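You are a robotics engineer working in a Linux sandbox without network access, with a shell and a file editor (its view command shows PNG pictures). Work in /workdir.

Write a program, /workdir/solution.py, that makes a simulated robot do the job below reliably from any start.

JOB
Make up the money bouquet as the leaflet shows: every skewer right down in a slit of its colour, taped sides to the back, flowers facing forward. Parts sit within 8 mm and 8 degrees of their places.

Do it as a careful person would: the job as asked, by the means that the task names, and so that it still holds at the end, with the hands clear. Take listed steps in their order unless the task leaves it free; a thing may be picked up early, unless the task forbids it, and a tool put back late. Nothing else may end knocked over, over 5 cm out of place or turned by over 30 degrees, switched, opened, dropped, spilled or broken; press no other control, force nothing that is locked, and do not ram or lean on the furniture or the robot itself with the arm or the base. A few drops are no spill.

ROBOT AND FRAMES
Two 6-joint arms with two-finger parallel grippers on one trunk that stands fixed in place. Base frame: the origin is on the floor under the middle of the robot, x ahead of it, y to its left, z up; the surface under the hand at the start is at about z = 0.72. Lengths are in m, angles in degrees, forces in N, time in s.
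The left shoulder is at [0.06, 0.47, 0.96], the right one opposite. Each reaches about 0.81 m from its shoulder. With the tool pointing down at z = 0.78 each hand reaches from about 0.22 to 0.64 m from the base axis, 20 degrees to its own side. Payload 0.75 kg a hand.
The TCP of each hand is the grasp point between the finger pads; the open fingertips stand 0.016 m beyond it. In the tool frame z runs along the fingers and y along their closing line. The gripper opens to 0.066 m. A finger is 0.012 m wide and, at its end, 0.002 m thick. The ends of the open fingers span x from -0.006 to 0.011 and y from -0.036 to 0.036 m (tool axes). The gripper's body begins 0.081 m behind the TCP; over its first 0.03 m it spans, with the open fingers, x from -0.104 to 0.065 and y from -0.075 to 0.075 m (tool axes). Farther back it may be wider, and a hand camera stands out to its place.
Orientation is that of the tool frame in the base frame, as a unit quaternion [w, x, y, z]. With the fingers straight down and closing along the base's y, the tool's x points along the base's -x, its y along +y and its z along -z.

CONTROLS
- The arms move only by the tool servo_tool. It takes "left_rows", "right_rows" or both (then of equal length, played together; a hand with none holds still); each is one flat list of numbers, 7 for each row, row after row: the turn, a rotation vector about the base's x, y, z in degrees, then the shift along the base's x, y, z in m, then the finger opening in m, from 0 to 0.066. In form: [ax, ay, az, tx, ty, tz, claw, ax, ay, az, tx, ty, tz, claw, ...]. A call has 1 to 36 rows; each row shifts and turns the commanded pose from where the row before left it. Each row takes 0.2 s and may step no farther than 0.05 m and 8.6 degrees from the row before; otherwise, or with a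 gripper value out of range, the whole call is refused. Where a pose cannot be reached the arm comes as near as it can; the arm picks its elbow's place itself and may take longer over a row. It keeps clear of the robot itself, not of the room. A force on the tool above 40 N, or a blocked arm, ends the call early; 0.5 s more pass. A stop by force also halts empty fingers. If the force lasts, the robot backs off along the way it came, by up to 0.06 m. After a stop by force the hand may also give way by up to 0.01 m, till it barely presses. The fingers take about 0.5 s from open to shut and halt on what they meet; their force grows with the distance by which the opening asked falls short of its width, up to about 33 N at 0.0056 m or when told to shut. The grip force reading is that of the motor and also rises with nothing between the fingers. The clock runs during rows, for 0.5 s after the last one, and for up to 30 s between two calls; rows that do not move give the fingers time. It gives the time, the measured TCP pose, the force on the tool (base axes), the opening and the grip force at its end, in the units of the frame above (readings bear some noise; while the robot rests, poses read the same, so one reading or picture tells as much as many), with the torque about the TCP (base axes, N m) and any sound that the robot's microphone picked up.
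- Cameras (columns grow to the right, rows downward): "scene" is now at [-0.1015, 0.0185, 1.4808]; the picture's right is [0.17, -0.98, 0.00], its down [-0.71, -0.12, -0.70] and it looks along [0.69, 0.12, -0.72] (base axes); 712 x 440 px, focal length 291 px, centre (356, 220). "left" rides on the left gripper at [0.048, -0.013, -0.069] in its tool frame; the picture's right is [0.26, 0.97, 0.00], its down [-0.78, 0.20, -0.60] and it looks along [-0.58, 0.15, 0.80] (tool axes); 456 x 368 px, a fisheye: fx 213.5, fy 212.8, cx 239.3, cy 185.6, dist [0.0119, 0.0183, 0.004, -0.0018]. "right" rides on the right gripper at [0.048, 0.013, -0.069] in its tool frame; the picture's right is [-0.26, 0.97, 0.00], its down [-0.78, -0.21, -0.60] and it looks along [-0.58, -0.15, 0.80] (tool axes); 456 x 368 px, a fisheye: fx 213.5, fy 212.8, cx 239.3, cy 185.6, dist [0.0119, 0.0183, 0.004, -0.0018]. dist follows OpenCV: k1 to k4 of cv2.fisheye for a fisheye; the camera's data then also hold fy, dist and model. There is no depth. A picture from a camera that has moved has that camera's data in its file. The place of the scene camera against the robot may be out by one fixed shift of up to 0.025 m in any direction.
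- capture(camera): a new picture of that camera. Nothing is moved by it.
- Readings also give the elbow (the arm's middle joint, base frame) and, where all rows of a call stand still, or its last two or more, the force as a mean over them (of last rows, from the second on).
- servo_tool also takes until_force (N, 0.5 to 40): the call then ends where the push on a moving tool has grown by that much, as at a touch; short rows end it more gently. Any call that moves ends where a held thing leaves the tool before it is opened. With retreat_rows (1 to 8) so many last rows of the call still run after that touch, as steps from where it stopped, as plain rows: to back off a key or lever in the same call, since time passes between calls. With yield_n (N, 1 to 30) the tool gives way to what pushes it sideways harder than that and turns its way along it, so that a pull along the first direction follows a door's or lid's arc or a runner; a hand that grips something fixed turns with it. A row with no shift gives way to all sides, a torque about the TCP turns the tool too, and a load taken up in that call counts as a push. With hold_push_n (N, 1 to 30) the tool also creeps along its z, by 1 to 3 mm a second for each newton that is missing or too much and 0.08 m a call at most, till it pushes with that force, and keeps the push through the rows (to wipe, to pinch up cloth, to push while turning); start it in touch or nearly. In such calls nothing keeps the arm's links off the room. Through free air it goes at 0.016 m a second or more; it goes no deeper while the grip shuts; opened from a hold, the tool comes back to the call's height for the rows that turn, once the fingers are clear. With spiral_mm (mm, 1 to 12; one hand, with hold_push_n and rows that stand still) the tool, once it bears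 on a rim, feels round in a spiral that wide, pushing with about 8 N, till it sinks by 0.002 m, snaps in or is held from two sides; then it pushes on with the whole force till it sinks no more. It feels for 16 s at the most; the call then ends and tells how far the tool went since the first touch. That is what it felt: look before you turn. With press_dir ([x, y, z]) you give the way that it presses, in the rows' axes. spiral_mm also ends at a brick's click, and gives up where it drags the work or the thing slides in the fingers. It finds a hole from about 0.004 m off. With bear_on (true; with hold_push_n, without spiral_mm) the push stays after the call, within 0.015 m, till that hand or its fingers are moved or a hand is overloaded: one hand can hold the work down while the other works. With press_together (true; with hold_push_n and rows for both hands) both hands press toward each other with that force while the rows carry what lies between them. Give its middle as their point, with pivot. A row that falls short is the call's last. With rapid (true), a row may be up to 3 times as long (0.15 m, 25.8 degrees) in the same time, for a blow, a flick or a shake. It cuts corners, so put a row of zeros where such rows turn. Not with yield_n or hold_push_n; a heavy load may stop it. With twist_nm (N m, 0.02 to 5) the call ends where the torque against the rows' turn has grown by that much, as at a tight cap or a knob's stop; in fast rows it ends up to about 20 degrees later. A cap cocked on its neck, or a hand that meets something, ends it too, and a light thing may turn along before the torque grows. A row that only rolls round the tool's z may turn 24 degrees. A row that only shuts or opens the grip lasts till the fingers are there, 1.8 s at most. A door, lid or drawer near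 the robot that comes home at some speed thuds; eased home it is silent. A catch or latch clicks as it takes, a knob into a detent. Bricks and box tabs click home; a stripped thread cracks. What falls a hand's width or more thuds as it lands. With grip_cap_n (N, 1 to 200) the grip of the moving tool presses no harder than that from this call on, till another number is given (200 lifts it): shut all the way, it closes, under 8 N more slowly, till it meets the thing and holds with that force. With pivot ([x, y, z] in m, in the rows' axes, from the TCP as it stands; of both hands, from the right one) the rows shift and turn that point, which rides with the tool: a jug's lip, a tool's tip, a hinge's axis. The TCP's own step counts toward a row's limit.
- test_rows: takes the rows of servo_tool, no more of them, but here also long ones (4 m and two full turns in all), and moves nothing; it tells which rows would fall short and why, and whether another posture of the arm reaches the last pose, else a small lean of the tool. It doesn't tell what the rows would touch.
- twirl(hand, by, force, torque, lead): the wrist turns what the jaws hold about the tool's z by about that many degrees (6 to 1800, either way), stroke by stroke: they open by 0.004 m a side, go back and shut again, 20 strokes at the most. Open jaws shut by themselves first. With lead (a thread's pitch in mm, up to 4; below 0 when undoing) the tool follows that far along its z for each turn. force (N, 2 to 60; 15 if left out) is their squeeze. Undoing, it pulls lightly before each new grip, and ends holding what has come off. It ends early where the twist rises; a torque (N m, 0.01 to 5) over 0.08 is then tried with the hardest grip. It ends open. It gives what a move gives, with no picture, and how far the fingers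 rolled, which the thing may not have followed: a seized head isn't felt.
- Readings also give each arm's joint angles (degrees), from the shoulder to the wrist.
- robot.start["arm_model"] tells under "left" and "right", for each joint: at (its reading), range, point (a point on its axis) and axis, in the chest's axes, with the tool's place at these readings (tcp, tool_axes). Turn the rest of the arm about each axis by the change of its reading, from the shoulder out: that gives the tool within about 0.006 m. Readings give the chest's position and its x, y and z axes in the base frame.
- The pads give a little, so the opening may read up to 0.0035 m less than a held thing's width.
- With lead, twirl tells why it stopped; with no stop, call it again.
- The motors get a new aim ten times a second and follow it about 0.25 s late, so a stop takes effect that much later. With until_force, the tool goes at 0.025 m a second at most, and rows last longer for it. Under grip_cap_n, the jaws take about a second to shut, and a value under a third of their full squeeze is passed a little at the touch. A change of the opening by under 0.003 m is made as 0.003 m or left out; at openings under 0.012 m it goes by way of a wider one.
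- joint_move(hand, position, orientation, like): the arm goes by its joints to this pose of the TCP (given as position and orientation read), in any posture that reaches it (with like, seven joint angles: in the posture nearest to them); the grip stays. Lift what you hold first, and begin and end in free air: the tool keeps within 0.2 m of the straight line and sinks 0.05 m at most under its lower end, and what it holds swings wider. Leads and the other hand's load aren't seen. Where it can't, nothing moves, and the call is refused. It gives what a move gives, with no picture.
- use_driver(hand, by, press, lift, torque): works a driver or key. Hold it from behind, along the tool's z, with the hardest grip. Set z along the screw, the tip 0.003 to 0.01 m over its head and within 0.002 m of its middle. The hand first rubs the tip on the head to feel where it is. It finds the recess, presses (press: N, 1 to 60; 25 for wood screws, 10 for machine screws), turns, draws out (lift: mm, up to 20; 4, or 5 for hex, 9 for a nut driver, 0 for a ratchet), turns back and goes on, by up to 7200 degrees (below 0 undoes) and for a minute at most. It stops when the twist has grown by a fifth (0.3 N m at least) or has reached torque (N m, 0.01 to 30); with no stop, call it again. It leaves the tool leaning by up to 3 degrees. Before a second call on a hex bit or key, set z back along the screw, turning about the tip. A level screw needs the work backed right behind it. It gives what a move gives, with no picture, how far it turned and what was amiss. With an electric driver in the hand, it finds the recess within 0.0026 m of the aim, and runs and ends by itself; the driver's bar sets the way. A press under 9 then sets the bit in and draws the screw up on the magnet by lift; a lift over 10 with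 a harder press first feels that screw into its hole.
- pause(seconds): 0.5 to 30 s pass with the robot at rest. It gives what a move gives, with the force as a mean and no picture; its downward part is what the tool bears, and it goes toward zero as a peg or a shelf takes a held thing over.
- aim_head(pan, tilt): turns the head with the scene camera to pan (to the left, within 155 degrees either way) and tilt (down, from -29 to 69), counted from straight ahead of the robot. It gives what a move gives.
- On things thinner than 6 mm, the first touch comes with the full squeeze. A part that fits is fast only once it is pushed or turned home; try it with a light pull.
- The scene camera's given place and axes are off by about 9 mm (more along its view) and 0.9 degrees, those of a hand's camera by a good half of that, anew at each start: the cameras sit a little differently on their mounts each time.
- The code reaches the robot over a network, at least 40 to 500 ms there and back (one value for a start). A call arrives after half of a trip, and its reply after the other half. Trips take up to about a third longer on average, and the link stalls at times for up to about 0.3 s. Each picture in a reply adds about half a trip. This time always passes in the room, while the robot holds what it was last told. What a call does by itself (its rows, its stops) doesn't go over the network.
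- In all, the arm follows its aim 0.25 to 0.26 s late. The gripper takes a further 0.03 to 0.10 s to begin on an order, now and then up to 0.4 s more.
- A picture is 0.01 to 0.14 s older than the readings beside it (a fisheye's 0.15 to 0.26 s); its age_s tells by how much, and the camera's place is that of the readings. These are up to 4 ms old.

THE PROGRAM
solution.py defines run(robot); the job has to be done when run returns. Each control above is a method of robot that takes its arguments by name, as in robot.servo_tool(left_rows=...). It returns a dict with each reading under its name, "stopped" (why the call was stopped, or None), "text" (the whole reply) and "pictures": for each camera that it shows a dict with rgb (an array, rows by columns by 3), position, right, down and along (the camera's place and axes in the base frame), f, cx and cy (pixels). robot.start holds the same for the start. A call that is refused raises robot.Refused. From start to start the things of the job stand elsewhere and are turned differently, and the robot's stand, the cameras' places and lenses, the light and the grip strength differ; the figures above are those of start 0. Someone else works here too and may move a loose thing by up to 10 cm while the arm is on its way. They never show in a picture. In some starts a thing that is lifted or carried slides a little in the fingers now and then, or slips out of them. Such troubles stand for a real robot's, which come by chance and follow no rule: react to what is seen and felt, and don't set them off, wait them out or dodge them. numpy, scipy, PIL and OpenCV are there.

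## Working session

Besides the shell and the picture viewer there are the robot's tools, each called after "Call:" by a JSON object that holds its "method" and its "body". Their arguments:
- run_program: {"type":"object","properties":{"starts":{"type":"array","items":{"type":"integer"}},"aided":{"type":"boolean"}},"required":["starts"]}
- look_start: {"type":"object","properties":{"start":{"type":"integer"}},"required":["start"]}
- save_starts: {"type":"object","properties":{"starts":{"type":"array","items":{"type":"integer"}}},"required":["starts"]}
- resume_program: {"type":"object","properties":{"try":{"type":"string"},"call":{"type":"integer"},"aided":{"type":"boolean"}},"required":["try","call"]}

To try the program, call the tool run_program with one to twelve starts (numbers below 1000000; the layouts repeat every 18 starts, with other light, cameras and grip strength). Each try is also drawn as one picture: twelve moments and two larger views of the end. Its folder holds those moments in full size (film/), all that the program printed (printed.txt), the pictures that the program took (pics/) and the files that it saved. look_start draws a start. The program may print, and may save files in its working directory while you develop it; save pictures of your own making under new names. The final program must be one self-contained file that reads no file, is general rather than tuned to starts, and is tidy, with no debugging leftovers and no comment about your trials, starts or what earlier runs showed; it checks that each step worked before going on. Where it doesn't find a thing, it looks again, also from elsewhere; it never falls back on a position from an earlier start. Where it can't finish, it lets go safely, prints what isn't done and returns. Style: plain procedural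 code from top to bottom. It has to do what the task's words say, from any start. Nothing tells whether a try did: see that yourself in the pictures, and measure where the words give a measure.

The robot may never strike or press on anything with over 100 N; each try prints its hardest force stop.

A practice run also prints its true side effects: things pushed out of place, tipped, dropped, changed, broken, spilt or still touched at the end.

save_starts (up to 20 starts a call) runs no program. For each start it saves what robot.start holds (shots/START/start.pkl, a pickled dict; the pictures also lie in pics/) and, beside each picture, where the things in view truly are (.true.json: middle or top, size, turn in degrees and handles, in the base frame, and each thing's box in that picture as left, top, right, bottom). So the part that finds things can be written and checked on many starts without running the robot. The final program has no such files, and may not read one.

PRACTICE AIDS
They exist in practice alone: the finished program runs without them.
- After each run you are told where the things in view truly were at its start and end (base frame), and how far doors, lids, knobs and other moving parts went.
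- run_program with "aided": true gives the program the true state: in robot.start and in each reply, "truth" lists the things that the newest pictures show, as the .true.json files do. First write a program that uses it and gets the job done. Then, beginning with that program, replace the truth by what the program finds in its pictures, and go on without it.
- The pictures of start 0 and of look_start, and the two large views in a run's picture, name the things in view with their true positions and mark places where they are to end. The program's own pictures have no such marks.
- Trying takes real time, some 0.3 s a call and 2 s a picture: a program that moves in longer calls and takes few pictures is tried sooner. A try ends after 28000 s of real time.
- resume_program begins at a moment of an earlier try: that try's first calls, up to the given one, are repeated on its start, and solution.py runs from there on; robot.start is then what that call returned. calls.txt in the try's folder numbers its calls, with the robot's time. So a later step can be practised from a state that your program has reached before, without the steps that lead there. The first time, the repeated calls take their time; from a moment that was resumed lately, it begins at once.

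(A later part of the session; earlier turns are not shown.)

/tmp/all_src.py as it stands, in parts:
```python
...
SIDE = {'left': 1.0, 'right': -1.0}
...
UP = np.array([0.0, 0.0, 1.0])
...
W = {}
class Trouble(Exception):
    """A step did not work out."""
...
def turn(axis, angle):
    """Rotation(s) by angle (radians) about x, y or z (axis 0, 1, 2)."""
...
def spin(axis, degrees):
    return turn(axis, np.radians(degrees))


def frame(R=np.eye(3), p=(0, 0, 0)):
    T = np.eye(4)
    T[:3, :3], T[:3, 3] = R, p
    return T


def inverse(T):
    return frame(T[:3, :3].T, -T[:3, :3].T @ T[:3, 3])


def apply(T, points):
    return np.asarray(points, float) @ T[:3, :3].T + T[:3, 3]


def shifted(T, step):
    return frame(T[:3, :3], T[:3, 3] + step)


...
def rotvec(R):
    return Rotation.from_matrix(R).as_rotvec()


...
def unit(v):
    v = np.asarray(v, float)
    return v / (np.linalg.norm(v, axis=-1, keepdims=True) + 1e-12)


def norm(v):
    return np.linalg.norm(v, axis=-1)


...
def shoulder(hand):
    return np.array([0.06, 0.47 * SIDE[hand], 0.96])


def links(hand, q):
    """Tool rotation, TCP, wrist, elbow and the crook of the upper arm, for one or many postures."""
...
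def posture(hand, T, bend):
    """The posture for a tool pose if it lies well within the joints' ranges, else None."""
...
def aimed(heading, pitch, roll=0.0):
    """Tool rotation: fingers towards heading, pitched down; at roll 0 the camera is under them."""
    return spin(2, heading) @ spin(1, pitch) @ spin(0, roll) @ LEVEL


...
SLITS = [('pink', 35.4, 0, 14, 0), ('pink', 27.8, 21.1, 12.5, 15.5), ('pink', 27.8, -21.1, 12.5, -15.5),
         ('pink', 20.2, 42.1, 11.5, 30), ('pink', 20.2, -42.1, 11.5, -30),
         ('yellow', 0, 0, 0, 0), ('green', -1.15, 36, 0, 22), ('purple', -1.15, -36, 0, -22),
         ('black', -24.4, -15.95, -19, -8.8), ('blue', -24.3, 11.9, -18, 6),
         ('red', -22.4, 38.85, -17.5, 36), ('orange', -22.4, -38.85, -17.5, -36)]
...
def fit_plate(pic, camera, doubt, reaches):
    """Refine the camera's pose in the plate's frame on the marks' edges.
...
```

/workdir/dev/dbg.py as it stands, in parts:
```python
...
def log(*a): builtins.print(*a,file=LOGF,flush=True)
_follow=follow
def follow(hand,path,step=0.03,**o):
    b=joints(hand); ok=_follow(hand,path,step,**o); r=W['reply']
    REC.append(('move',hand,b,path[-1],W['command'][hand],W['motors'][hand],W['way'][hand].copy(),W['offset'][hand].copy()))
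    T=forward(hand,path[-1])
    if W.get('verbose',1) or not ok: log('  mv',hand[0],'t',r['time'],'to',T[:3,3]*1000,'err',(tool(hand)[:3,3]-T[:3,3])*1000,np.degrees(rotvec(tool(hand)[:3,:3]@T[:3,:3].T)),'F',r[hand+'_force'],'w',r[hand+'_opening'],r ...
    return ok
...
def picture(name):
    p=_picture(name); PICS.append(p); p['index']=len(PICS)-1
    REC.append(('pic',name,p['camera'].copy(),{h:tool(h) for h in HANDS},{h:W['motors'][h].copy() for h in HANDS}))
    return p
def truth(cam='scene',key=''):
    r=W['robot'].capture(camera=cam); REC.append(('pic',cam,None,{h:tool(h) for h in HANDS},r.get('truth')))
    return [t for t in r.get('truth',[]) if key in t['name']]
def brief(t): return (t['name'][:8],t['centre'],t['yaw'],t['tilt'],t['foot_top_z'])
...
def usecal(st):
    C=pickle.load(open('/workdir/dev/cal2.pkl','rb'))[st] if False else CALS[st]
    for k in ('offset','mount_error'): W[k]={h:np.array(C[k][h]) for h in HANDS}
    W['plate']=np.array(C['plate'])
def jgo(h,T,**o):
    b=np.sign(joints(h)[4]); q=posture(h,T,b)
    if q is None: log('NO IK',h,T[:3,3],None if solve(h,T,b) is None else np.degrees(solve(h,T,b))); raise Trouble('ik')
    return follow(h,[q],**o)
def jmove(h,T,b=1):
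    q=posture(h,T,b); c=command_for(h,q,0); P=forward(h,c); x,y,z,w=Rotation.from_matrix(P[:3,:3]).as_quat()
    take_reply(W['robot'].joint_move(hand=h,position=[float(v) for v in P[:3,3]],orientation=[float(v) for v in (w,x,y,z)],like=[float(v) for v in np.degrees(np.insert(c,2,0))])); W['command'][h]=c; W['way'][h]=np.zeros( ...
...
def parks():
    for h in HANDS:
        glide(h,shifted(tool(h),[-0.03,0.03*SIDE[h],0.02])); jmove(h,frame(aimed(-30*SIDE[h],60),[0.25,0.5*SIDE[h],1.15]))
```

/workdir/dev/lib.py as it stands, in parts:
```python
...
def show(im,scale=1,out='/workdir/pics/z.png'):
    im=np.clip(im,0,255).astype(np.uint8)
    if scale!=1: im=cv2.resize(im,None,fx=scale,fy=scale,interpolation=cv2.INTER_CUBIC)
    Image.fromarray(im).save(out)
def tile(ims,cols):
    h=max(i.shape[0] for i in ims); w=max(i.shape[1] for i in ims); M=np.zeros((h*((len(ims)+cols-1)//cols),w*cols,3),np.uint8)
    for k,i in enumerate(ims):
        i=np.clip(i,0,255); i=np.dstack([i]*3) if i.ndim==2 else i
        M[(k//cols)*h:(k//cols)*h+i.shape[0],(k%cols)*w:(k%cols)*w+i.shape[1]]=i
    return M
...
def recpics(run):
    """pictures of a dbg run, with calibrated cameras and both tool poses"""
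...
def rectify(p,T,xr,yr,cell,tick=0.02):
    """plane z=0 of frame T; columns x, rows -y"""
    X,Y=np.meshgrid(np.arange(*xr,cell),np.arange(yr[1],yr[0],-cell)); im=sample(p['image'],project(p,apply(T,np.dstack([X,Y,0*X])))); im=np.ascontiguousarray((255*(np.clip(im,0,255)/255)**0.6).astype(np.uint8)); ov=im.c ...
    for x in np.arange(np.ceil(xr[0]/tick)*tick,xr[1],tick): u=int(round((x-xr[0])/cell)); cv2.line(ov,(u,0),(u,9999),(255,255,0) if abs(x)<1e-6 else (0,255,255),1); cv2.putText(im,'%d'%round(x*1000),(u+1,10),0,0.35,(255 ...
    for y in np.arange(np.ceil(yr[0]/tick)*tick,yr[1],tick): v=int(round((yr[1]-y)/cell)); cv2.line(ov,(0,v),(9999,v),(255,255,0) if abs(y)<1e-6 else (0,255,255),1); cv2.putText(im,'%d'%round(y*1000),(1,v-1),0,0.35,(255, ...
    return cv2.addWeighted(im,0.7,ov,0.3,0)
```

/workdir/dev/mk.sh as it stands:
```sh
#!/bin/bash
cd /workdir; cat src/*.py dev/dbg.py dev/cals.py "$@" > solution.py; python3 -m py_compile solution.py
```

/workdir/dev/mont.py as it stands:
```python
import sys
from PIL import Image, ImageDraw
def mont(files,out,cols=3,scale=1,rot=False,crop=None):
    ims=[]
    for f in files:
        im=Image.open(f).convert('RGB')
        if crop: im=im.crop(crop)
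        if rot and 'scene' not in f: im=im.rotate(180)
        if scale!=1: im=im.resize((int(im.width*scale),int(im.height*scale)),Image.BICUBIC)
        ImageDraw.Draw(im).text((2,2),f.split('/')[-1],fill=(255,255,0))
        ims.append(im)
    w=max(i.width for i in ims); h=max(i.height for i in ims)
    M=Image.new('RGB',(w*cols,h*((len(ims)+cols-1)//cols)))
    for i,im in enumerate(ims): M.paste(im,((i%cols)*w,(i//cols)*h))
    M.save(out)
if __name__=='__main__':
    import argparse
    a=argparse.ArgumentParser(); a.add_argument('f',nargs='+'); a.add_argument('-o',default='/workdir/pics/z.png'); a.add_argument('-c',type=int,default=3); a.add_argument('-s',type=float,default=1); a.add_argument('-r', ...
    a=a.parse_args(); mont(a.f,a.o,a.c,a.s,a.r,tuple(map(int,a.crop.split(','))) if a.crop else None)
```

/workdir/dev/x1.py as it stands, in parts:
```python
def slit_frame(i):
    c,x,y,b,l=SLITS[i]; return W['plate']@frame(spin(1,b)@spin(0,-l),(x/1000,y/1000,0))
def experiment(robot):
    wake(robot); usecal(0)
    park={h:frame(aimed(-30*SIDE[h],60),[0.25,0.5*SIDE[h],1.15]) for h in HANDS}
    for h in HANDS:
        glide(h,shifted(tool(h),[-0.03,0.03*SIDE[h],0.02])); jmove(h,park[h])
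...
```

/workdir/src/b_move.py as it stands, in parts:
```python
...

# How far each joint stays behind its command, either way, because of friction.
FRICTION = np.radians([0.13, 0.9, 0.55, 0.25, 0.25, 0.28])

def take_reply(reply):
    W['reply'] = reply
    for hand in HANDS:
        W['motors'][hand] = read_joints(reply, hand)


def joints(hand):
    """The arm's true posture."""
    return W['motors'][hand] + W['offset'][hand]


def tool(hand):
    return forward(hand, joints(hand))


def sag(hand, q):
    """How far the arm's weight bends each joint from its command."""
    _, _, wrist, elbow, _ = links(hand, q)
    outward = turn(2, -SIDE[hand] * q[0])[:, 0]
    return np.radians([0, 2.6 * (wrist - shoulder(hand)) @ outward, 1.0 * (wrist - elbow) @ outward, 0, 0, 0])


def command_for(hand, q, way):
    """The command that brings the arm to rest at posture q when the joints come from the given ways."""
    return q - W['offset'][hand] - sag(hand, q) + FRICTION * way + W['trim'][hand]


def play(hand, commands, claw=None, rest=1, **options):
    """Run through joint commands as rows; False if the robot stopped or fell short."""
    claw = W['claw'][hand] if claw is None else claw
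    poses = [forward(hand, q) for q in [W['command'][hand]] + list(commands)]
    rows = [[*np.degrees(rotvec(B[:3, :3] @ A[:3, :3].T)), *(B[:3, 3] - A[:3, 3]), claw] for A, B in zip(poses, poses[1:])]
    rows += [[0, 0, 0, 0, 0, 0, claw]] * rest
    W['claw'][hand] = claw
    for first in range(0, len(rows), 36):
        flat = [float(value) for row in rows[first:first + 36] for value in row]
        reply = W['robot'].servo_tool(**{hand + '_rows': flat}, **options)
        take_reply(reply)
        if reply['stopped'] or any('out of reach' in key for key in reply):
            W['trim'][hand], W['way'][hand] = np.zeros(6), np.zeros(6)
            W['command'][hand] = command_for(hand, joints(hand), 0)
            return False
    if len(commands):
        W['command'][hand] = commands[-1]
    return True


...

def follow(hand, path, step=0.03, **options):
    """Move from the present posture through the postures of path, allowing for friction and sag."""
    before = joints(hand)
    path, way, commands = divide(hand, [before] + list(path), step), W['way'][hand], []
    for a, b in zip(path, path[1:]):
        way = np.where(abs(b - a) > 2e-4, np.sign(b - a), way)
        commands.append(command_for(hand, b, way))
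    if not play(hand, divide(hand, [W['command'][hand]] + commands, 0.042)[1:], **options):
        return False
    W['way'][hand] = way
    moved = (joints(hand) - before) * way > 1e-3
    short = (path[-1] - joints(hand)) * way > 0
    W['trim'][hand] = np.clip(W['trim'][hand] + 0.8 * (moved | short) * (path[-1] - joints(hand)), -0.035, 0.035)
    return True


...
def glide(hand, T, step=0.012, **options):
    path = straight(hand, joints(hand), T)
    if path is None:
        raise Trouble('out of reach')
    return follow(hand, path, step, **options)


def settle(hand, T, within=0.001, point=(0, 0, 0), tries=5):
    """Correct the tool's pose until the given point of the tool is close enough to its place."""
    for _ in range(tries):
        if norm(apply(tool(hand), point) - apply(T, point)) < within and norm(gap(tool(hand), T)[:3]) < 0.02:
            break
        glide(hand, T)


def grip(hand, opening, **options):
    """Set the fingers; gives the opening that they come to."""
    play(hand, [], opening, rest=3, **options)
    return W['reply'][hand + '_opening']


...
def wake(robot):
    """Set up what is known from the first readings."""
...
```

View /workdir/pics/z.png

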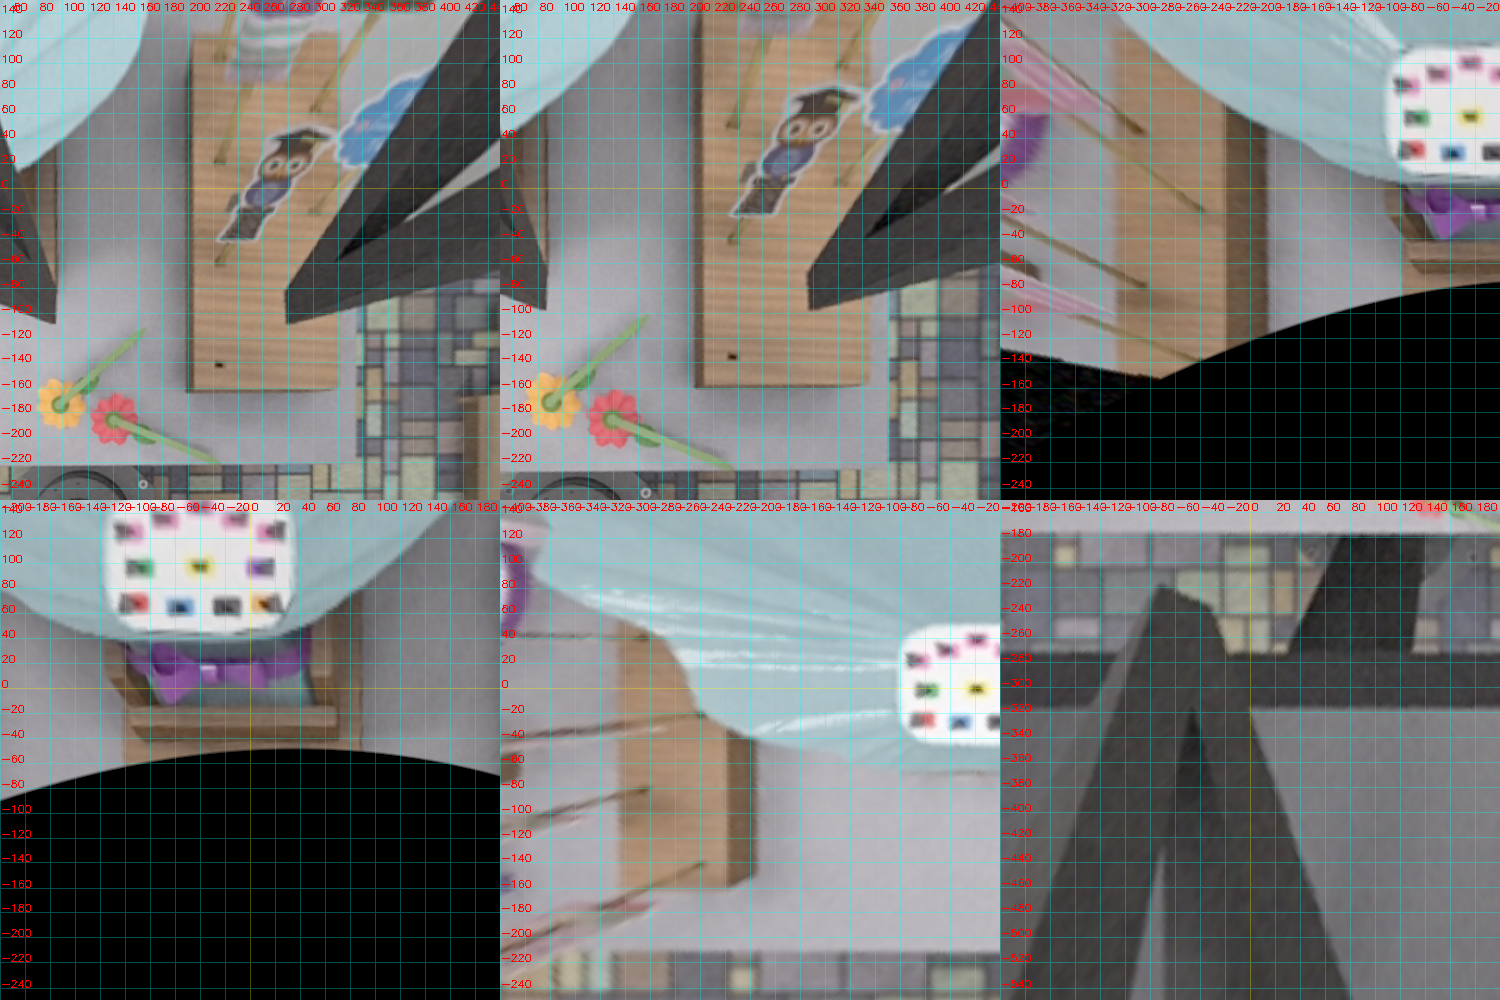

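```bash
cd /workdir; cat > dev/u11.py <<'E'
exec(open('/workdir/dev/lib.py').read())
P=recpics('010'); PL=W['plate']
def face(x,y): return frame(np.array([[0,0,-1],[-1,0,0],[0,1,0.]]),[x,y,0.726])
L=[(P[17],.424,-.205),(P[17],.464,-.28),(P[17],.497,-.205),(P[17],.538,-.28),(P[16],.577,-.205),(P[15],.577,-.205),(P[29],.342,.255)]
ims=[rectify(p,face(x,y),(-0.05,0.05),(0,0.26),0.0004,0.01) for p,x,y in L]
show(tile(ims,7))
E
python3 dev/u11.py
```

```text
(no output)
```

View /workdir/pics/z.png

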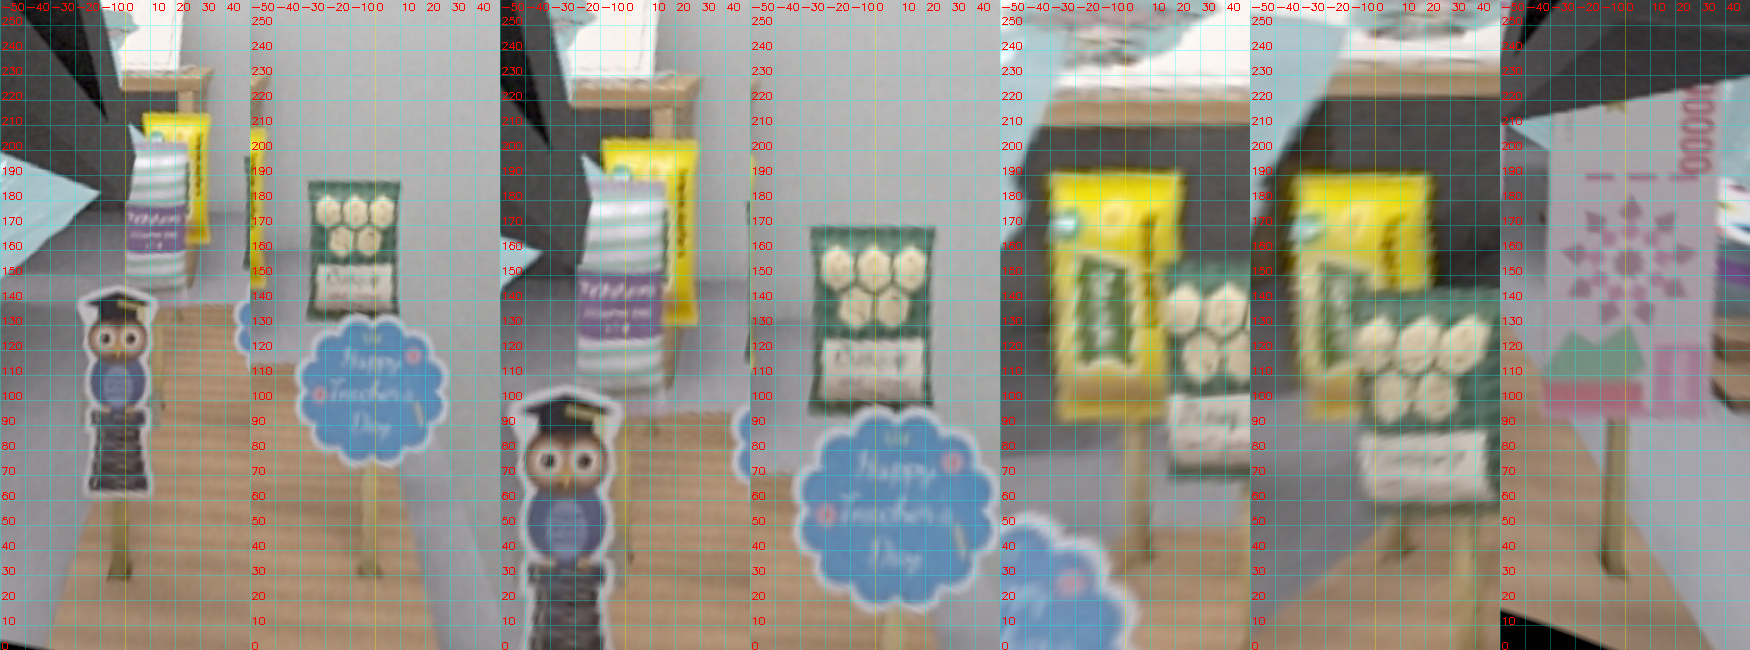

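```bash
cd /workdir; python3 - <<'E'
s=open('src/b_move.py').read()
a=s.index("# How far each joint stays"); b=s.index("def take_reply")
s=s[:a]+s[b:]
a=s.index("def sag(hand, q)"); b=s.index("def play(")
s=s[:a]+'''def command_for(hand, q, way):
    """The command that brings the arm to rest at posture q when its joints come from the given ways.

    The arm's weight bends the joints from their commands, and friction holds them back.
    """
    _, _, wrist, elbow, _ = links(hand, q)
    outward = turn(2, -SIDE[hand] * q[0])[:, 0]
    sag = np.array([0, (2.2 * wrist + 0.5 * elbow - 2.7 * shoulder(hand)) @ outward, 2.1 * (wrist - elbow) @ outward, 0, 0, 0])
    friction = np.array([0.15, max(0.3, 0.75 * sag[1]), 0.5, 0.22, 0.25, 0.2])
    return q - W['offset'][hand] + np.radians(friction * way - sag) + W['trim'][hand]


'''+s[b:]
s=s.replace('''            W['trim'][hand], W['way'][hand] = np.zeros(6), np.zeros(6)
            W['command'][hand] = command_for(hand, joints(hand), 0)
''','''            W['command'][hand] = W['motors'][hand]
''')
s=s.replace("def follow(hand, path, step=0.03, **options):","def follow(hand, path, step=0.03, learn=0.7, **options):")
s=s.replace('''    moved = (joints(hand) - before) * way > 1e-3
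    short = (path[-1] - joints(hand)) * way > 0
    W['trim'][hand] = np.clip(W['trim'][hand] + 0.8 * (moved | short) * (path[-1] - joints(hand)), -0.035, 0.035)
''','''    W['trim'][hand] = np.clip(W['trim'][hand] + learn * (path[-1] - joints(hand)), -0.035, 0.035)
''')
a=s.index("def settle("); b=s.index("def grip(")
s=s[:a]+'''def home_in(hand, T, heading, within, point=(0, 0, 0), tries=5):
    """Bring a point of the tool to its place by short runs along heading, each corrected by the last.

    Small steps stick and jump; a run that moves every joint one way repeats well.
    """
    bend = np.sign(joints(hand)[4])
    goal, start = posture(hand, T, bend), posture(hand, shifted(T, -0.006 * unit(heading)), bend)
    if goal is None or start is None:
        raise Trouble('out of reach')
    start = goal - np.sign(goal - start) * np.maximum(abs(goal - start), 0.005)
    for attempt in range(tries):
        if not follow(hand, [start, start, goal], 0.004, learn=0.9 if attempt == 0 else 0.6):
            raise Trouble('the hand met something')
        miss = apply(tool(hand), point) - apply(T, point)
        if norm(np.cross(miss, unit(heading))) < within and norm(miss) < 3 * within:
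            break


'''+s[b:]
open('src/b_move.py','w').write(s)
s=open('dev/dbg.py').read()
s=s.replace("def follow(hand,path,step=0.03,**o):\n    b=joints(hand); ok=_follow(hand,path,step,**o)","def follow(hand,path,step=0.03,**o):\n    b=joints(hand); ok=_follow(hand,path,step,**o)")
s+='''def slit_frame(i):
    c,x,y,b,l=SLITS[i]; return W['plate']@frame(spin(1,b)@spin(0,-l),(x/1000,y/1000,0))
def near(cam,key,p):
    t=truth(cam,key)
    return brief(min(t,key=lambda t:norm(np.subtract(t['centre'],p)))) if t else None
'''
open('dev/dbg.py','w').write(s)
E
cat > dev/x4.py <<'E'
def put(h,hold,i,L,depths,key):
    S=slit_frame(i); at=lambda up:S@frame(p=(0,0,up))@inverse(hold); c=lambda:apply(tool(h)@hold,[0,0,L/2])
    glide(h,at(0.02),0.02)
    p=picture(h); T,I,n=fit_plate(p,inverse(W['plate'])@p['camera'],(0.006,0.0006),(3,2,1.5)); log('plate',n,((W['plate']@T)[:3,3]-p['camera'][:3,3])*1000)
    home_in(h,at(0.004),-S[:3,2],0.0007,hold[:3,3]); picture(h)
    for d in depths:
        glide(h,at(-d),0.004,learn=0); log('depth',d,apply(inverse(S)@tool(h),hold[:3,3])*1000,near(h,key,c()),c()*1000)
    cc=c(); grip(h,0.02); log('open',near(h,key,cc))
    glide(h,tool(h)@frame(p=(0,0,-0.06))); log('away',near(h,key,cc))
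def experiment(robot):
    wake(robot); usecal(0); W['verbose']=0; parks()
    h='left'; G=frame(aimed(0,30),[0,0,0.072])
    for k,(tip,depths) in enumerate((([0.342,0.255,0.726],np.arange(0.004,0.061,0.007)),([0.402,0.3,0.726],(0.004,0.014)))):
        T=frame(p=tip)@G; grip(h,0.025); W['verbose']=0
        if k==0: jmove(h,shifted(T,[-0.05,0,0.3]),-1)
        jgo(h,shifted(T,[-0.06,0,0.15])); jgo(h,T@frame(p=(0,0,-0.04))); glide(h,T@frame(p=(0,0,-0.006))); home_in(h,T,T[:3,2],0.001)
        log('grip',grip(h,0.0)); hold=inverse(tool(h))@frame(p=tip)
        glide(h,shifted(T,[0,0,0.04]),0.006); glide(h,shifted(T,[-0.03,0,0.15]),0.02); jgo(h,frame(aimed(0,30),[0.35,0.02,0.96]))
        W['verbose']=1; put(h,hold,k,0.246,depths,'note'); W['verbose']=0
        jgo(h,frame(aimed(0,30),[0.33,0.02,0.96]))
    jgo(h,frame(aimed(0,30),[0.3,0.2,1.05]))
    r='right'; tip=np.array([0.538,-0.28,0.726]); 
    for hd in (90,-90):
        T=frame(aimed(hd,75 if hd==90 else 105),tip+[0,0,0.163]); q=posture(r,T,1); log(hd,q)
        if q is not None: break
    grip(r,0.035); jgo(r,shifted(T,[0,0,0.15])); glide(r,shifted(T,[0,0,0.03])); picture(r); glide(r,shifted(T,[0,0,0.006])); W['verbose']=1; home_in(r,T,-UP,0.001); picture(r)
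    log('grip',grip(r,0.0,grip_cap_n=10),W['reply']['right_gripper_force']); log(grip(r,0.0),W['reply']['right_gripper_force']); hold=inverse(tool(r))@frame(p=tip); picture(r)
    glide(r,shifted(T,[0,0,0.04]),0.006); glide(r,shifted(T,[0,0,0.2]),0.02); log(near('scene','green',tip),apply(tool(r)@hold,[0,0,0.083])*1000)
    H=frame(spin(2,-20),[0.40,-0.03,0.86]); jgo(r,shifted(H,[0,-0.05,0.05])@inverse(hold)); glide(r,H@inverse(hold)); picture(r); log(near('scene','green',tip),apply(tool(r)@hold,[0,0,0.083])*1000)
    T=tool(r)@hold@frame(aimed(0,30),[0,0,0.07]); jgo(h,T@frame(p=(0,0,-0.07))); picture(h); glide(h,T@frame(p=(0,0,-0.03))); picture(h); glide(h,T); picture(h); picture(r)
E
dev/mk.sh dev/x4.py
```

```text
(no output)
```

Call:
{"method": "run_program", "body": {"starts": [0], "aided": true}}

```text
start 0: the program crashed; ended at 34 s after 17 calls; force stops 5, the hardest at 49 N; side effects: mb note1 is still touched; picture: runs/011_start0/film.png
truly, at the start (base frame, m): banknote on a skewer middle [0.342, 0.255, 0.849], turned -90.0 degrees; banknote on a skewer middle [0.402, 0.3, 0.849], turned -90.0 degrees; banknote on a skewer middle [0.462, 0.255, 0.849], turned -90.0 degrees; banknote on a skewer middle [0.522, 0.3, 0.849], turned -90.0 degrees; banknote on a skewer middle [0.582, 0.255, 0.849], turned -90.0 degrees; yellow wafers on a skewer middle [0.577, -0.205, 0.82], turned -90.0 degrees; green crackers on a skewer middle [0.538, -0.28, 0.809], turned -90.0 degrees; purple sweet on a skewer middle [0.497, -0.205, 0.818], turned -90.0 degrees; blue greeting on a skewer middle [0.464, -0.28, 0.792], turned -90.0 degrees; black owl on a skewer middle [0.424, -0.205, 0.798], turned -90.0 degrees; red silk daisy middle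 [0.286, -0.156, 0.728], turned 157.0 degrees; orange silk daisy middle [0.34, -0.103, 0.728], turned -139.0 degrees; wrapped foot with marked slits middle [0.535, 0.02, 0.868], turned -90.0 degrees; pink thank-you topper middle [0.426, 0.456, 0.78], turned -90.0 degrees; purple sweet carton middle [0.32, 0.46, 0.755], turned -90.0 degrees; purple sweet carton middle [0.32, 0.53, 0.755], turned -90.0 degrees
truly, at the end (base frame, m): banknote on a skewer middle [0.347, 0.252, 0.851], turned -89.0 degrees; banknote on a skewer middle [0.402, 0.3, 0.849], turned -90.0 degrees; banknote on a skewer middle [0.462, 0.255, 0.849], turned -90.0 degrees; banknote on a skewer middle [0.522, 0.3, 0.849], turned -90.0 degrees; banknote on a skewer middle [0.582, 0.255, 0.849], turned -90.0 degrees; yellow wafers on a skewer middle [0.577, -0.205, 0.82], turned -90.0 degrees; green crackers on a skewer middle [0.538, -0.28, 0.809], turned -90.0 degrees; purple sweet on a skewer middle [0.497, -0.205, 0.818], turned -90.0 degrees; blue greeting on a skewer middle [0.464, -0.28, 0.792], turned -90.0 degrees; black owl on a skewer middle [0.424, -0.205, 0.798], turned -90.0 degrees; red silk daisy middle [0.286, -0.156, 0.728], turned 157.0 degrees; orange silk daisy middle [0.34, -0.103, 0.728], turned -139.0 degrees; purple sweet carton middle [0.32, 0.46, 0.755], turned -90.0 degrees; pink thank-you topper middle [0.426, 0.456, 0.78], turned -90.0 degrees; wrapped foot with marked slits middle [0.535, 0.02, 0.868], turned -90.0 degrees; purple sweet carton middle [0.32, 0.53, 0.755], turned -90.0 degrees
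Traceback (most recent call last):
  File "solution.py", line 538, in run
    try: experiment(robot)
         ~~~~~~~~~~^^^^^^^
  File "solution.py", line 584, in experiment
    W['verbose']=1; put(h,hold,k,0.246,depths,'note'); W['verbose']=0
                    ~~~^^^^^^^^^^^^^^^^^^^^^^^^^^^^^^
  File "solution.py", line 570, in put
    home_in(h,at(0.004),-S[:3,2],0.0007,hold[:3,3]); picture(h)
    ~~~~~~~^^^^^^^^^^^^^^^^^^^^^^^^^^^^^^^^^^^^^^^^
  File "solution.py", line 310, in home_in
    raise Trouble('the hand met something')
<run_path>.Trouble: the hand met something
```

```bash
cd /workdir; R=$(ls -d runs/* | tail -1); cat $R/log.txt | cut -c1-220
```

```text
grip 0.0034
  mv l t 26.9 to [342. 255. 838.] err [ -0.3  -0.7 -30.5] [-0.9  1.8  0. ] F [3.8, -1.6, -3.9] w 0.0036  ('STOP', 'stopped in row 6 (left hand): the force on the tool passed its limit at 45 N (the readings are from after
  mv l t 28.5 to [312. 255. 948.] err [  29.7   -0.8 -140.1] [-1.   2.6  0.2] F [5.8, -2.7, -5.3] w 0.0036  ('STOP', 'stopped in row 3 (left hand): the force on the tool passed its limit at 48 N (the readings are from af
  mv l t 29.9 to [350.  20. 960.] err [  -4.2  231.5 -151.3] [3.  1.4 3.7] F [-4.8, 1.2, 5.4] w 0.0029  ('STOP', 'stopped in row 3 (left hand): the force on the tool passed its limit at 43 N (the readings are from after 
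  mv l t 31.3 to [545.1  18.8 891.3] err [-199.5  232.3  -83.1] [  5.  -10.3   4.3] F [-5.1, 4.2, 1.0] w 0.0034  ('STOP', 'stopped in row 4 (left hand): the force on the tool passed its limit at 48 N (the readings are fr
plate 0 [-0.  0.  0.]
  mv l t 33.6 to [541.2  18.8 875.8] err [-195.8  232.3  -68.3] [  5.6 -10.    6.7] F [-5.6, 3.8, 3.7] w 0.0038  ('STOP', 'stopped in row 6 (left hand): the force on the tool passed its limit at 49 N (the readings are fr
```

```bash
cd /workdir; R=$(ls -d runs/* | tail -1); sed -n 2p $R/log.txt; cat $R/calls.txt | cut -c1-200 | tail -12; python3 dev/mont.py -r -c 2 -s 1.5 $(ls $R/pics/*t.png | grep -v /000_); ls $R/film
```

```text
  mv l t 26.9 to [342. 255. 838.] err [ -0.3  -0.7 -30.5] [-0.9  1.8  0. ] F [3.8, -1.6, -3.9] w 0.0036  ('STOP', 'stopped in row 6 (left hand): the force on the tool passed its limit at 45 N (the readings are from after the stop); the commanded pose is now the measured one', [])
6 15.2 s joint_move
7 17.5 s servo_tool
8 19.7 s servo_tool
9 21.6 s servo_tool
10 23.4 s servo_tool
11 25.0 s servo_tool
12 26.9 s servo_tool
13 28.5 s servo_tool
14 29.9 s servo_tool
15 31.3 s servo_tool
16 31.7 s capture
17 33.6 s servo_tool
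00_0s.png
01_6s.png
02_6s.png
03_15s.png
04_15s.png
05_22s.png
06_22s.png
07_27s.png
08_27s.png
09_34s.png
10_34s.png
11_34s.png
```

View /workdir/runs/011_start0/film.png

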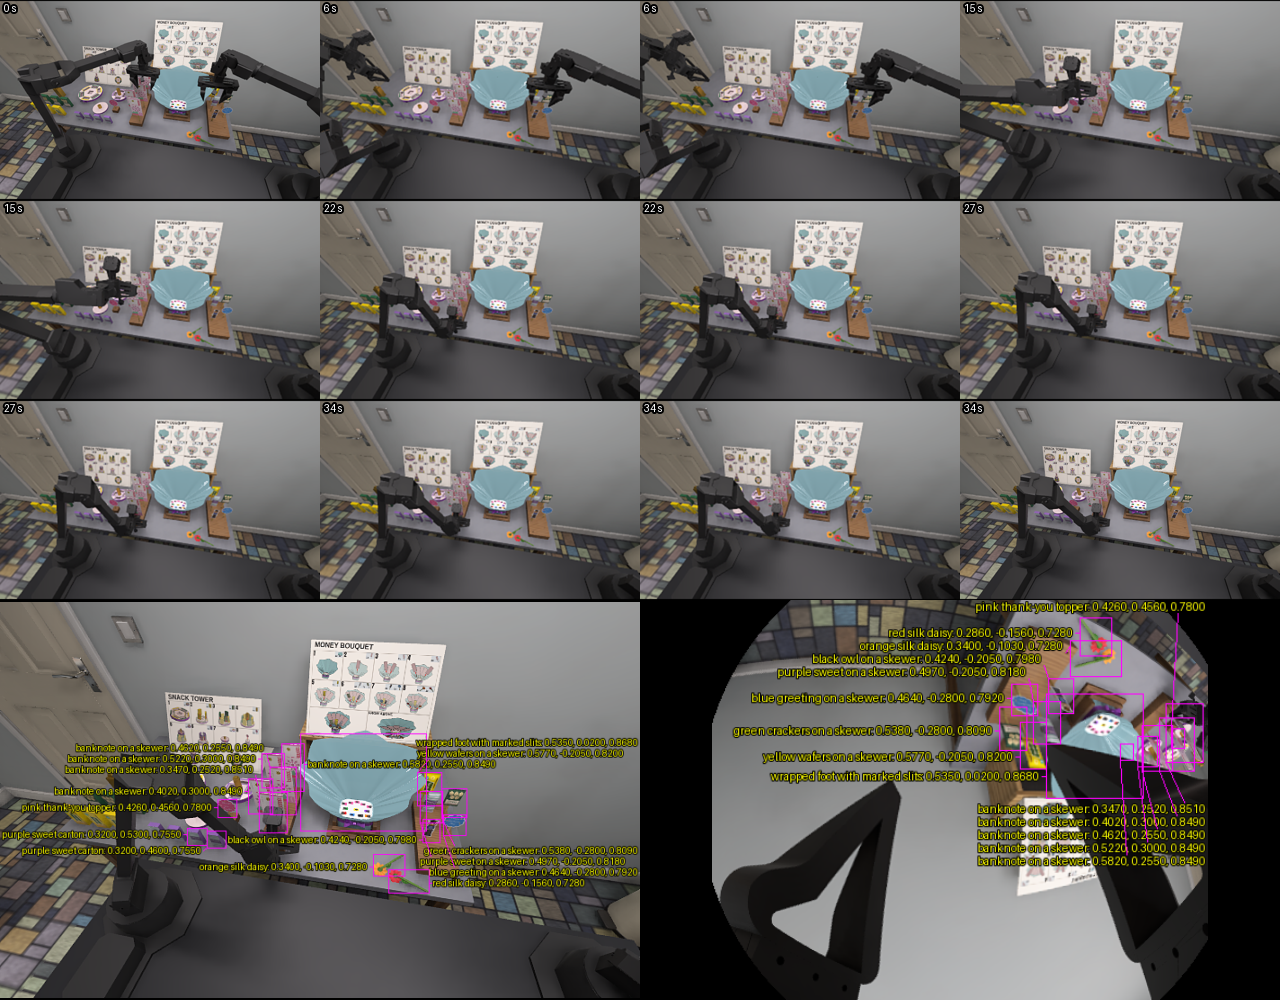

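```bash
cd /workdir; cat > dev/x5.py <<'E'
def experiment(robot):
    wake(robot); usecal(0); W['verbose']=0; parks()
    h='left'; G=frame(aimed(0,30),[0,0,0.072]); tip=[0.342,0.255,0.726]
    T=frame(p=tip)@G; grip(h,0.025)
    jmove(h,shifted(T,[-0.05,0,0.3]),-1)
    jgo(h,shifted(T,[-0.06,0,0.15])); jgo(h,T@frame(p=(0,0,-0.04))); glide(h,T@frame(p=(0,0,-0.006))); W['verbose']=1; home_in(h,T,T[:3,2],0.001)
    picture(h); log('grip',grip(h,0.0),W['reply']['left_force']); hold=inverse(tool(h))@frame(p=tip); log(near(h,'note',tip))
    for dz in np.arange(0.004,0.041,0.004):
        ok=glide(h,shifted(T,[0,0,dz]),0.006,learn=0); log(near(h,'note',tip),apply(tool(h)@hold,[0,0,0.123])*1000,W['reply']['left_torque'])
        if not ok: break
E
dev/mk.sh dev/x5.py
```

```text
(no output)
```

Call:
{"method": "run_program", "body": {"starts": [0], "aided": true}}

```text
start 0: the program ran to its end; ended at 38 s after 25 calls; force stops 1, the hardest at 43 N; side effects: mb note1 is still touched; picture: runs/012_start0/film.png
truly, at the start (base frame, m): banknote on a skewer middle [0.342, 0.255, 0.849], turned -90.0 degrees; banknote on a skewer middle [0.402, 0.3, 0.849], turned -90.0 degrees; banknote on a skewer middle [0.462, 0.255, 0.849], turned -90.0 degrees; banknote on a skewer middle [0.522, 0.3, 0.849], turned -90.0 degrees; banknote on a skewer middle [0.582, 0.255, 0.849], turned -90.0 degrees; yellow wafers on a skewer middle [0.577, -0.205, 0.82], turned -90.0 degrees; green crackers on a skewer middle [0.538, -0.28, 0.809], turned -90.0 degrees; purple sweet on a skewer middle [0.497, -0.205, 0.818], turned -90.0 degrees; blue greeting on a skewer middle [0.464, -0.28, 0.792], turned -90.0 degrees; black owl on a skewer middle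 [0.424, -0.205, 0.798], turned -90.0 degrees; red silk daisy middle [0.286, -0.156, 0.728], turned 157.0 degrees; orange silk daisy middle [0.34, -0.103, 0.728], turned -139.0 degrees; wrapped foot with marked slits middle [0.535, 0.02, 0.868], turned -90.0 degrees; pink thank-you topper middle [0.426, 0.456, 0.78], turned -90.0 degrees; purple sweet carton middle [0.32, 0.46, 0.755], turned -90.0 degrees; purple sweet carton middle [0.32, 0.53, 0.755], turned -90.0 degrees
truly, at the end (base frame, m): banknote on a skewer middle [0.342, 0.257, 0.851], turned -90.0 degrees; banknote on a skewer middle [0.402, 0.3, 0.849], turned -90.0 degrees; banknote on a skewer middle [0.462, 0.255, 0.849], turned -90.0 degrees; banknote on a skewer middle [0.522, 0.3, 0.849], turned -90.0 degrees; banknote on a skewer middle [0.582, 0.255, 0.849], turned -90.0 degrees; yellow wafers on a skewer middle [0.577, -0.205, 0.82], turned -90.0 degrees; green crackers on a skewer middle [0.538, -0.28, 0.809], turned -90.0 degrees; purple sweet on a skewer middle [0.497, -0.205, 0.818], turned -90.0 degrees; blue greeting on a skewer middle [0.464, -0.28, 0.792], turned -90.0 degrees; black owl on a skewer middle [0.424, -0.205, 0.798], turned -90.0 degrees; red silk daisy middle [0.286, -0.156, 0.728], turned 157.0 degrees; orange silk daisy middle [0.34, -0.103, 0.728], turned -139.0 degrees; purple sweet carton middle [0.32, 0.46, 0.755], turned -90.0 degrees; pink thank-you topper middle [0.426, 0.456, 0.78], turned -90.0 degrees; wrapped foot with marked slits middle [0.535, 0.02, 0.868], turned -90.0 degrees; purple sweet carton middle [0.32, 0.53, 0.755], turned -90.0 degrees
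```

```bash
cd /workdir; R=$(ls -d runs/* | tail -1); cat $R/log.txt | cut -c1-220;  python3 dev/mont.py -r -c 4 -s 2 --crop 170,20,370,220 $(ls $R/pics/*t.png | grep -v /000_ | head -8)
```

```text
  mv l t 23.4 to [342. 255. 798.] err [ 0.3 -0.6  0.7] [-0.1 -0.3 -0. ] F [-0.9, 0.9, 1.8] w 0.025  
grip 0.0034 [-1.0, 1.0, 2.7]
('banknote', [0.343, 0.256, 0.849], -89.0, 1, [0.726, 0.972])
  mv l t 27.0 to [342. 255. 802.] err [ 0.1 -1.2 -3.2] [-0.3  0.4 -0.3] F [10.4, -7.9, -13.0] w 0.0034  
('banknote', [0.342, 0.257, 0.849], -90.0, 2, [0.725, 0.973]) [341.8 255.5 849.3] [-0.07, -0.25, 0.04]
  mv l t 29.0 to [342. 255. 806.] err [-0.2 -1.1 -6.5] [-0.1  0.8 -0.4] F [16.4, -11.7, -23.0] w 0.0034  
('banknote', [0.342, 0.257, 0.849], -90.0, 2, [0.726, 0.973]) [342.  255.4 849.9] [-0.17, -0.16, -0.03]
  mv l t 30.9 to [342. 255. 810.] err [-0.5 -1.1 -9.1] [ 0.1  0.9 -0.5] F [16.3, -12.5, -27.7] w 0.0034  
('banknote', [0.342, 0.257, 0.85], -90.0, 2, [0.726, 0.973]) [341.7 255.2 851.4] [-0.19, -0.22, -0.05]
  mv l t 33.1 to [342. 255. 814.] err [-0.4 -1.  -8.8] [ 0.2  1.  -0.3] F [13.5, -11.1, -24.9] w 0.0034  
('banknote', [0.342, 0.257, 0.85], -90.0, 2, [0.726, 0.974]) [341.9 255.2 855.7] [-0.2, -0.21, -0.08]
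  mv l t 35.4 to [342. 255. 818.] err [ -0.7  -0.9 -10.1] [ 0.1  1.1 -0.3] F [17.8, -12.3, -27.8] w 0.0034  
('banknote', [0.342, 0.257, 0.85], -90.0, 2, [0.727, 0.974]) [341.6 255.4 858.4] [-0.23, -0.09, -0.04]
  mv l t 37.6 to [342. 255. 822.] err [ -0.4  -0.8 -13.9] [-0.2  1.4 -0.1] F [4.4, -1.3, -4.9] w 0.0034  ('STOP', 'stopped in row 5 (left hand): the force on the tool passed its limit at 43 N (the readings are from after
('banknote', [0.342, 0.257, 0.851], -90.0, 2, [0.727, 0.975]) [342.2 255.8 858.6] [-0.02, -0.11, 0.08]
```

```bash
cd /workdir; cat > dev/x5.py <<'E'
def experiment(robot):
    wake(robot); usecal(0); W['verbose']=0; parks()
    h='left'; tip=[0.342,0.255,0.726]
    T0=frame(aimed(0,30),np.add(tip,[0,0,0.062])); grip(h,0.025)
    jmove(h,shifted(T0,[-0.05,0,0.3]),-1); jgo(h,shifted(T0,[-0.06,0,0.15])); jgo(h,T0@frame(p=(0,0,-0.04)))
    for roll,dy in ((0,0),(2,0),(-2,0),(0,0.003)):
      for cap,opt in ((200,dict(yield_n=1)),(8,{}),(3,{}),(8,dict(yield_n=1))):
        T=frame(spin(0,roll)@T0[:3,:3],T0[:3,3]+[0,dy,0])
        jmove(h,T@frame(p=(0,0,-0.04)),-1); W['trim'][h]=np.zeros(6)
        glide(h,T@frame(p=(0,0,-0.006))); home_in(h,T,T[:3,2],0.001)
        w=grip(h,0.0,grip_cap_n=cap); w=grip(h,0.0); g=W['reply']['left_gripper_force']; A=tool(h)
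        ok=glide(h,shifted(A,[0,0,0.018]),0.003,learn=0,**opt); r=W['reply']; n=near(h,'note',tip)
        log(roll,dy,cap,opt,'w',w,g,r['left_opening'],'hand',(tool(h)[:3,3]-A[:3,3])*1000,np.degrees(rotvec(tool(h)[:3,:3]@A[:3,:3].T)),'note',round((n[1][2]-0.849)*1000),'F',r['left_force'],r['left_torque'],'t',r['time'],r['stopped'])
        if opt and roll==0 and dy==0 and cap==200: log(r['text'])
        grip(h,0.025); n=near(h,'note',tip); log('   released',n)
        if n[1][2]>0.851:
            grip(h,0.0); glide(h,shifted(tool(h),[0,0,0.849-n[1][2]]),0.003,learn=0,**opt); r=W['reply']; grip(h,0.025); log('   pushed',near(h,'note',tip),r['left_force'])
        glide(h,tool(h)@frame(p=(0,0,-0.04)),learn=0)
E
dev/mk.sh dev/x5.py
```

```text
(no output)
```

Call:
{"method": "run_program", "body": {"starts": [0], "aided": true}}

```text
start 0: the program ran to its end; ended at 307 s after 186 calls; force stops 2, the hardest at 64 N; side effects: none; picture: runs/013_start0/film.png
truly, at the start (base frame, m): banknote on a skewer middle [0.342, 0.255, 0.849], turned -90.0 degrees; banknote on a skewer middle [0.402, 0.3, 0.849], turned -90.0 degrees; banknote on a skewer middle [0.462, 0.255, 0.849], turned -90.0 degrees; banknote on a skewer middle [0.522, 0.3, 0.849], turned -90.0 degrees; banknote on a skewer middle [0.582, 0.255, 0.849], turned -90.0 degrees; yellow wafers on a skewer middle [0.577, -0.205, 0.82], turned -90.0 degrees; green crackers on a skewer middle [0.538, -0.28, 0.809], turned -90.0 degrees; purple sweet on a skewer middle [0.497, -0.205, 0.818], turned -90.0 degrees; blue greeting on a skewer middle [0.464, -0.28, 0.792], turned -90.0 degrees; black owl on a skewer middle [0.424, -0.205, 0.798], turned -90.0 degrees; red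 silk daisy middle [0.286, -0.156, 0.728], turned 157.0 degrees; orange silk daisy middle [0.34, -0.103, 0.728], turned -139.0 degrees; wrapped foot with marked slits middle [0.535, 0.02, 0.868], turned -90.0 degrees; pink thank-you topper middle [0.426, 0.456, 0.78], turned -90.0 degrees; purple sweet carton middle [0.32, 0.46, 0.755], turned -90.0 degrees; purple sweet carton middle [0.32, 0.53, 0.755], turned -90.0 degrees
truly, at the end (base frame, m): banknote on a skewer middle [0.344, 0.253, 0.849], turned -90.0 degrees; banknote on a skewer middle [0.402, 0.3, 0.849], turned -90.0 degrees; banknote on a skewer middle [0.462, 0.255, 0.849], turned -90.0 degrees; banknote on a skewer middle [0.522, 0.3, 0.849], turned -90.0 degrees; banknote on a skewer middle [0.582, 0.255, 0.849], turned -90.0 degrees; yellow wafers on a skewer middle [0.577, -0.205, 0.82], turned -90.0 degrees; green crackers on a skewer middle [0.538, -0.28, 0.809], turned -90.0 degrees; purple sweet on a skewer middle [0.497, -0.205, 0.818], turned -90.0 degrees; blue greeting on a skewer middle [0.464, -0.28, 0.792], turned -90.0 degrees; black owl on a skewer middle [0.424, -0.205, 0.798], turned -90.0 degrees; red silk daisy middle [0.286, -0.156, 0.728], turned 157.0 degrees; orange silk daisy middle [0.34, -0.103, 0.728], turned -139.0 degrees; purple sweet carton middle [0.32, 0.46, 0.755], turned -90.0 degrees; pink thank-you topper middle [0.426, 0.456, 0.78], turned -90.0 degrees; purple sweet carton middle [0.32, 0.53, 0.755], turned -90.0 degrees; wrapped foot with marked slits middle [0.535, 0.02, 0.868], turned -90.0 degrees
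```

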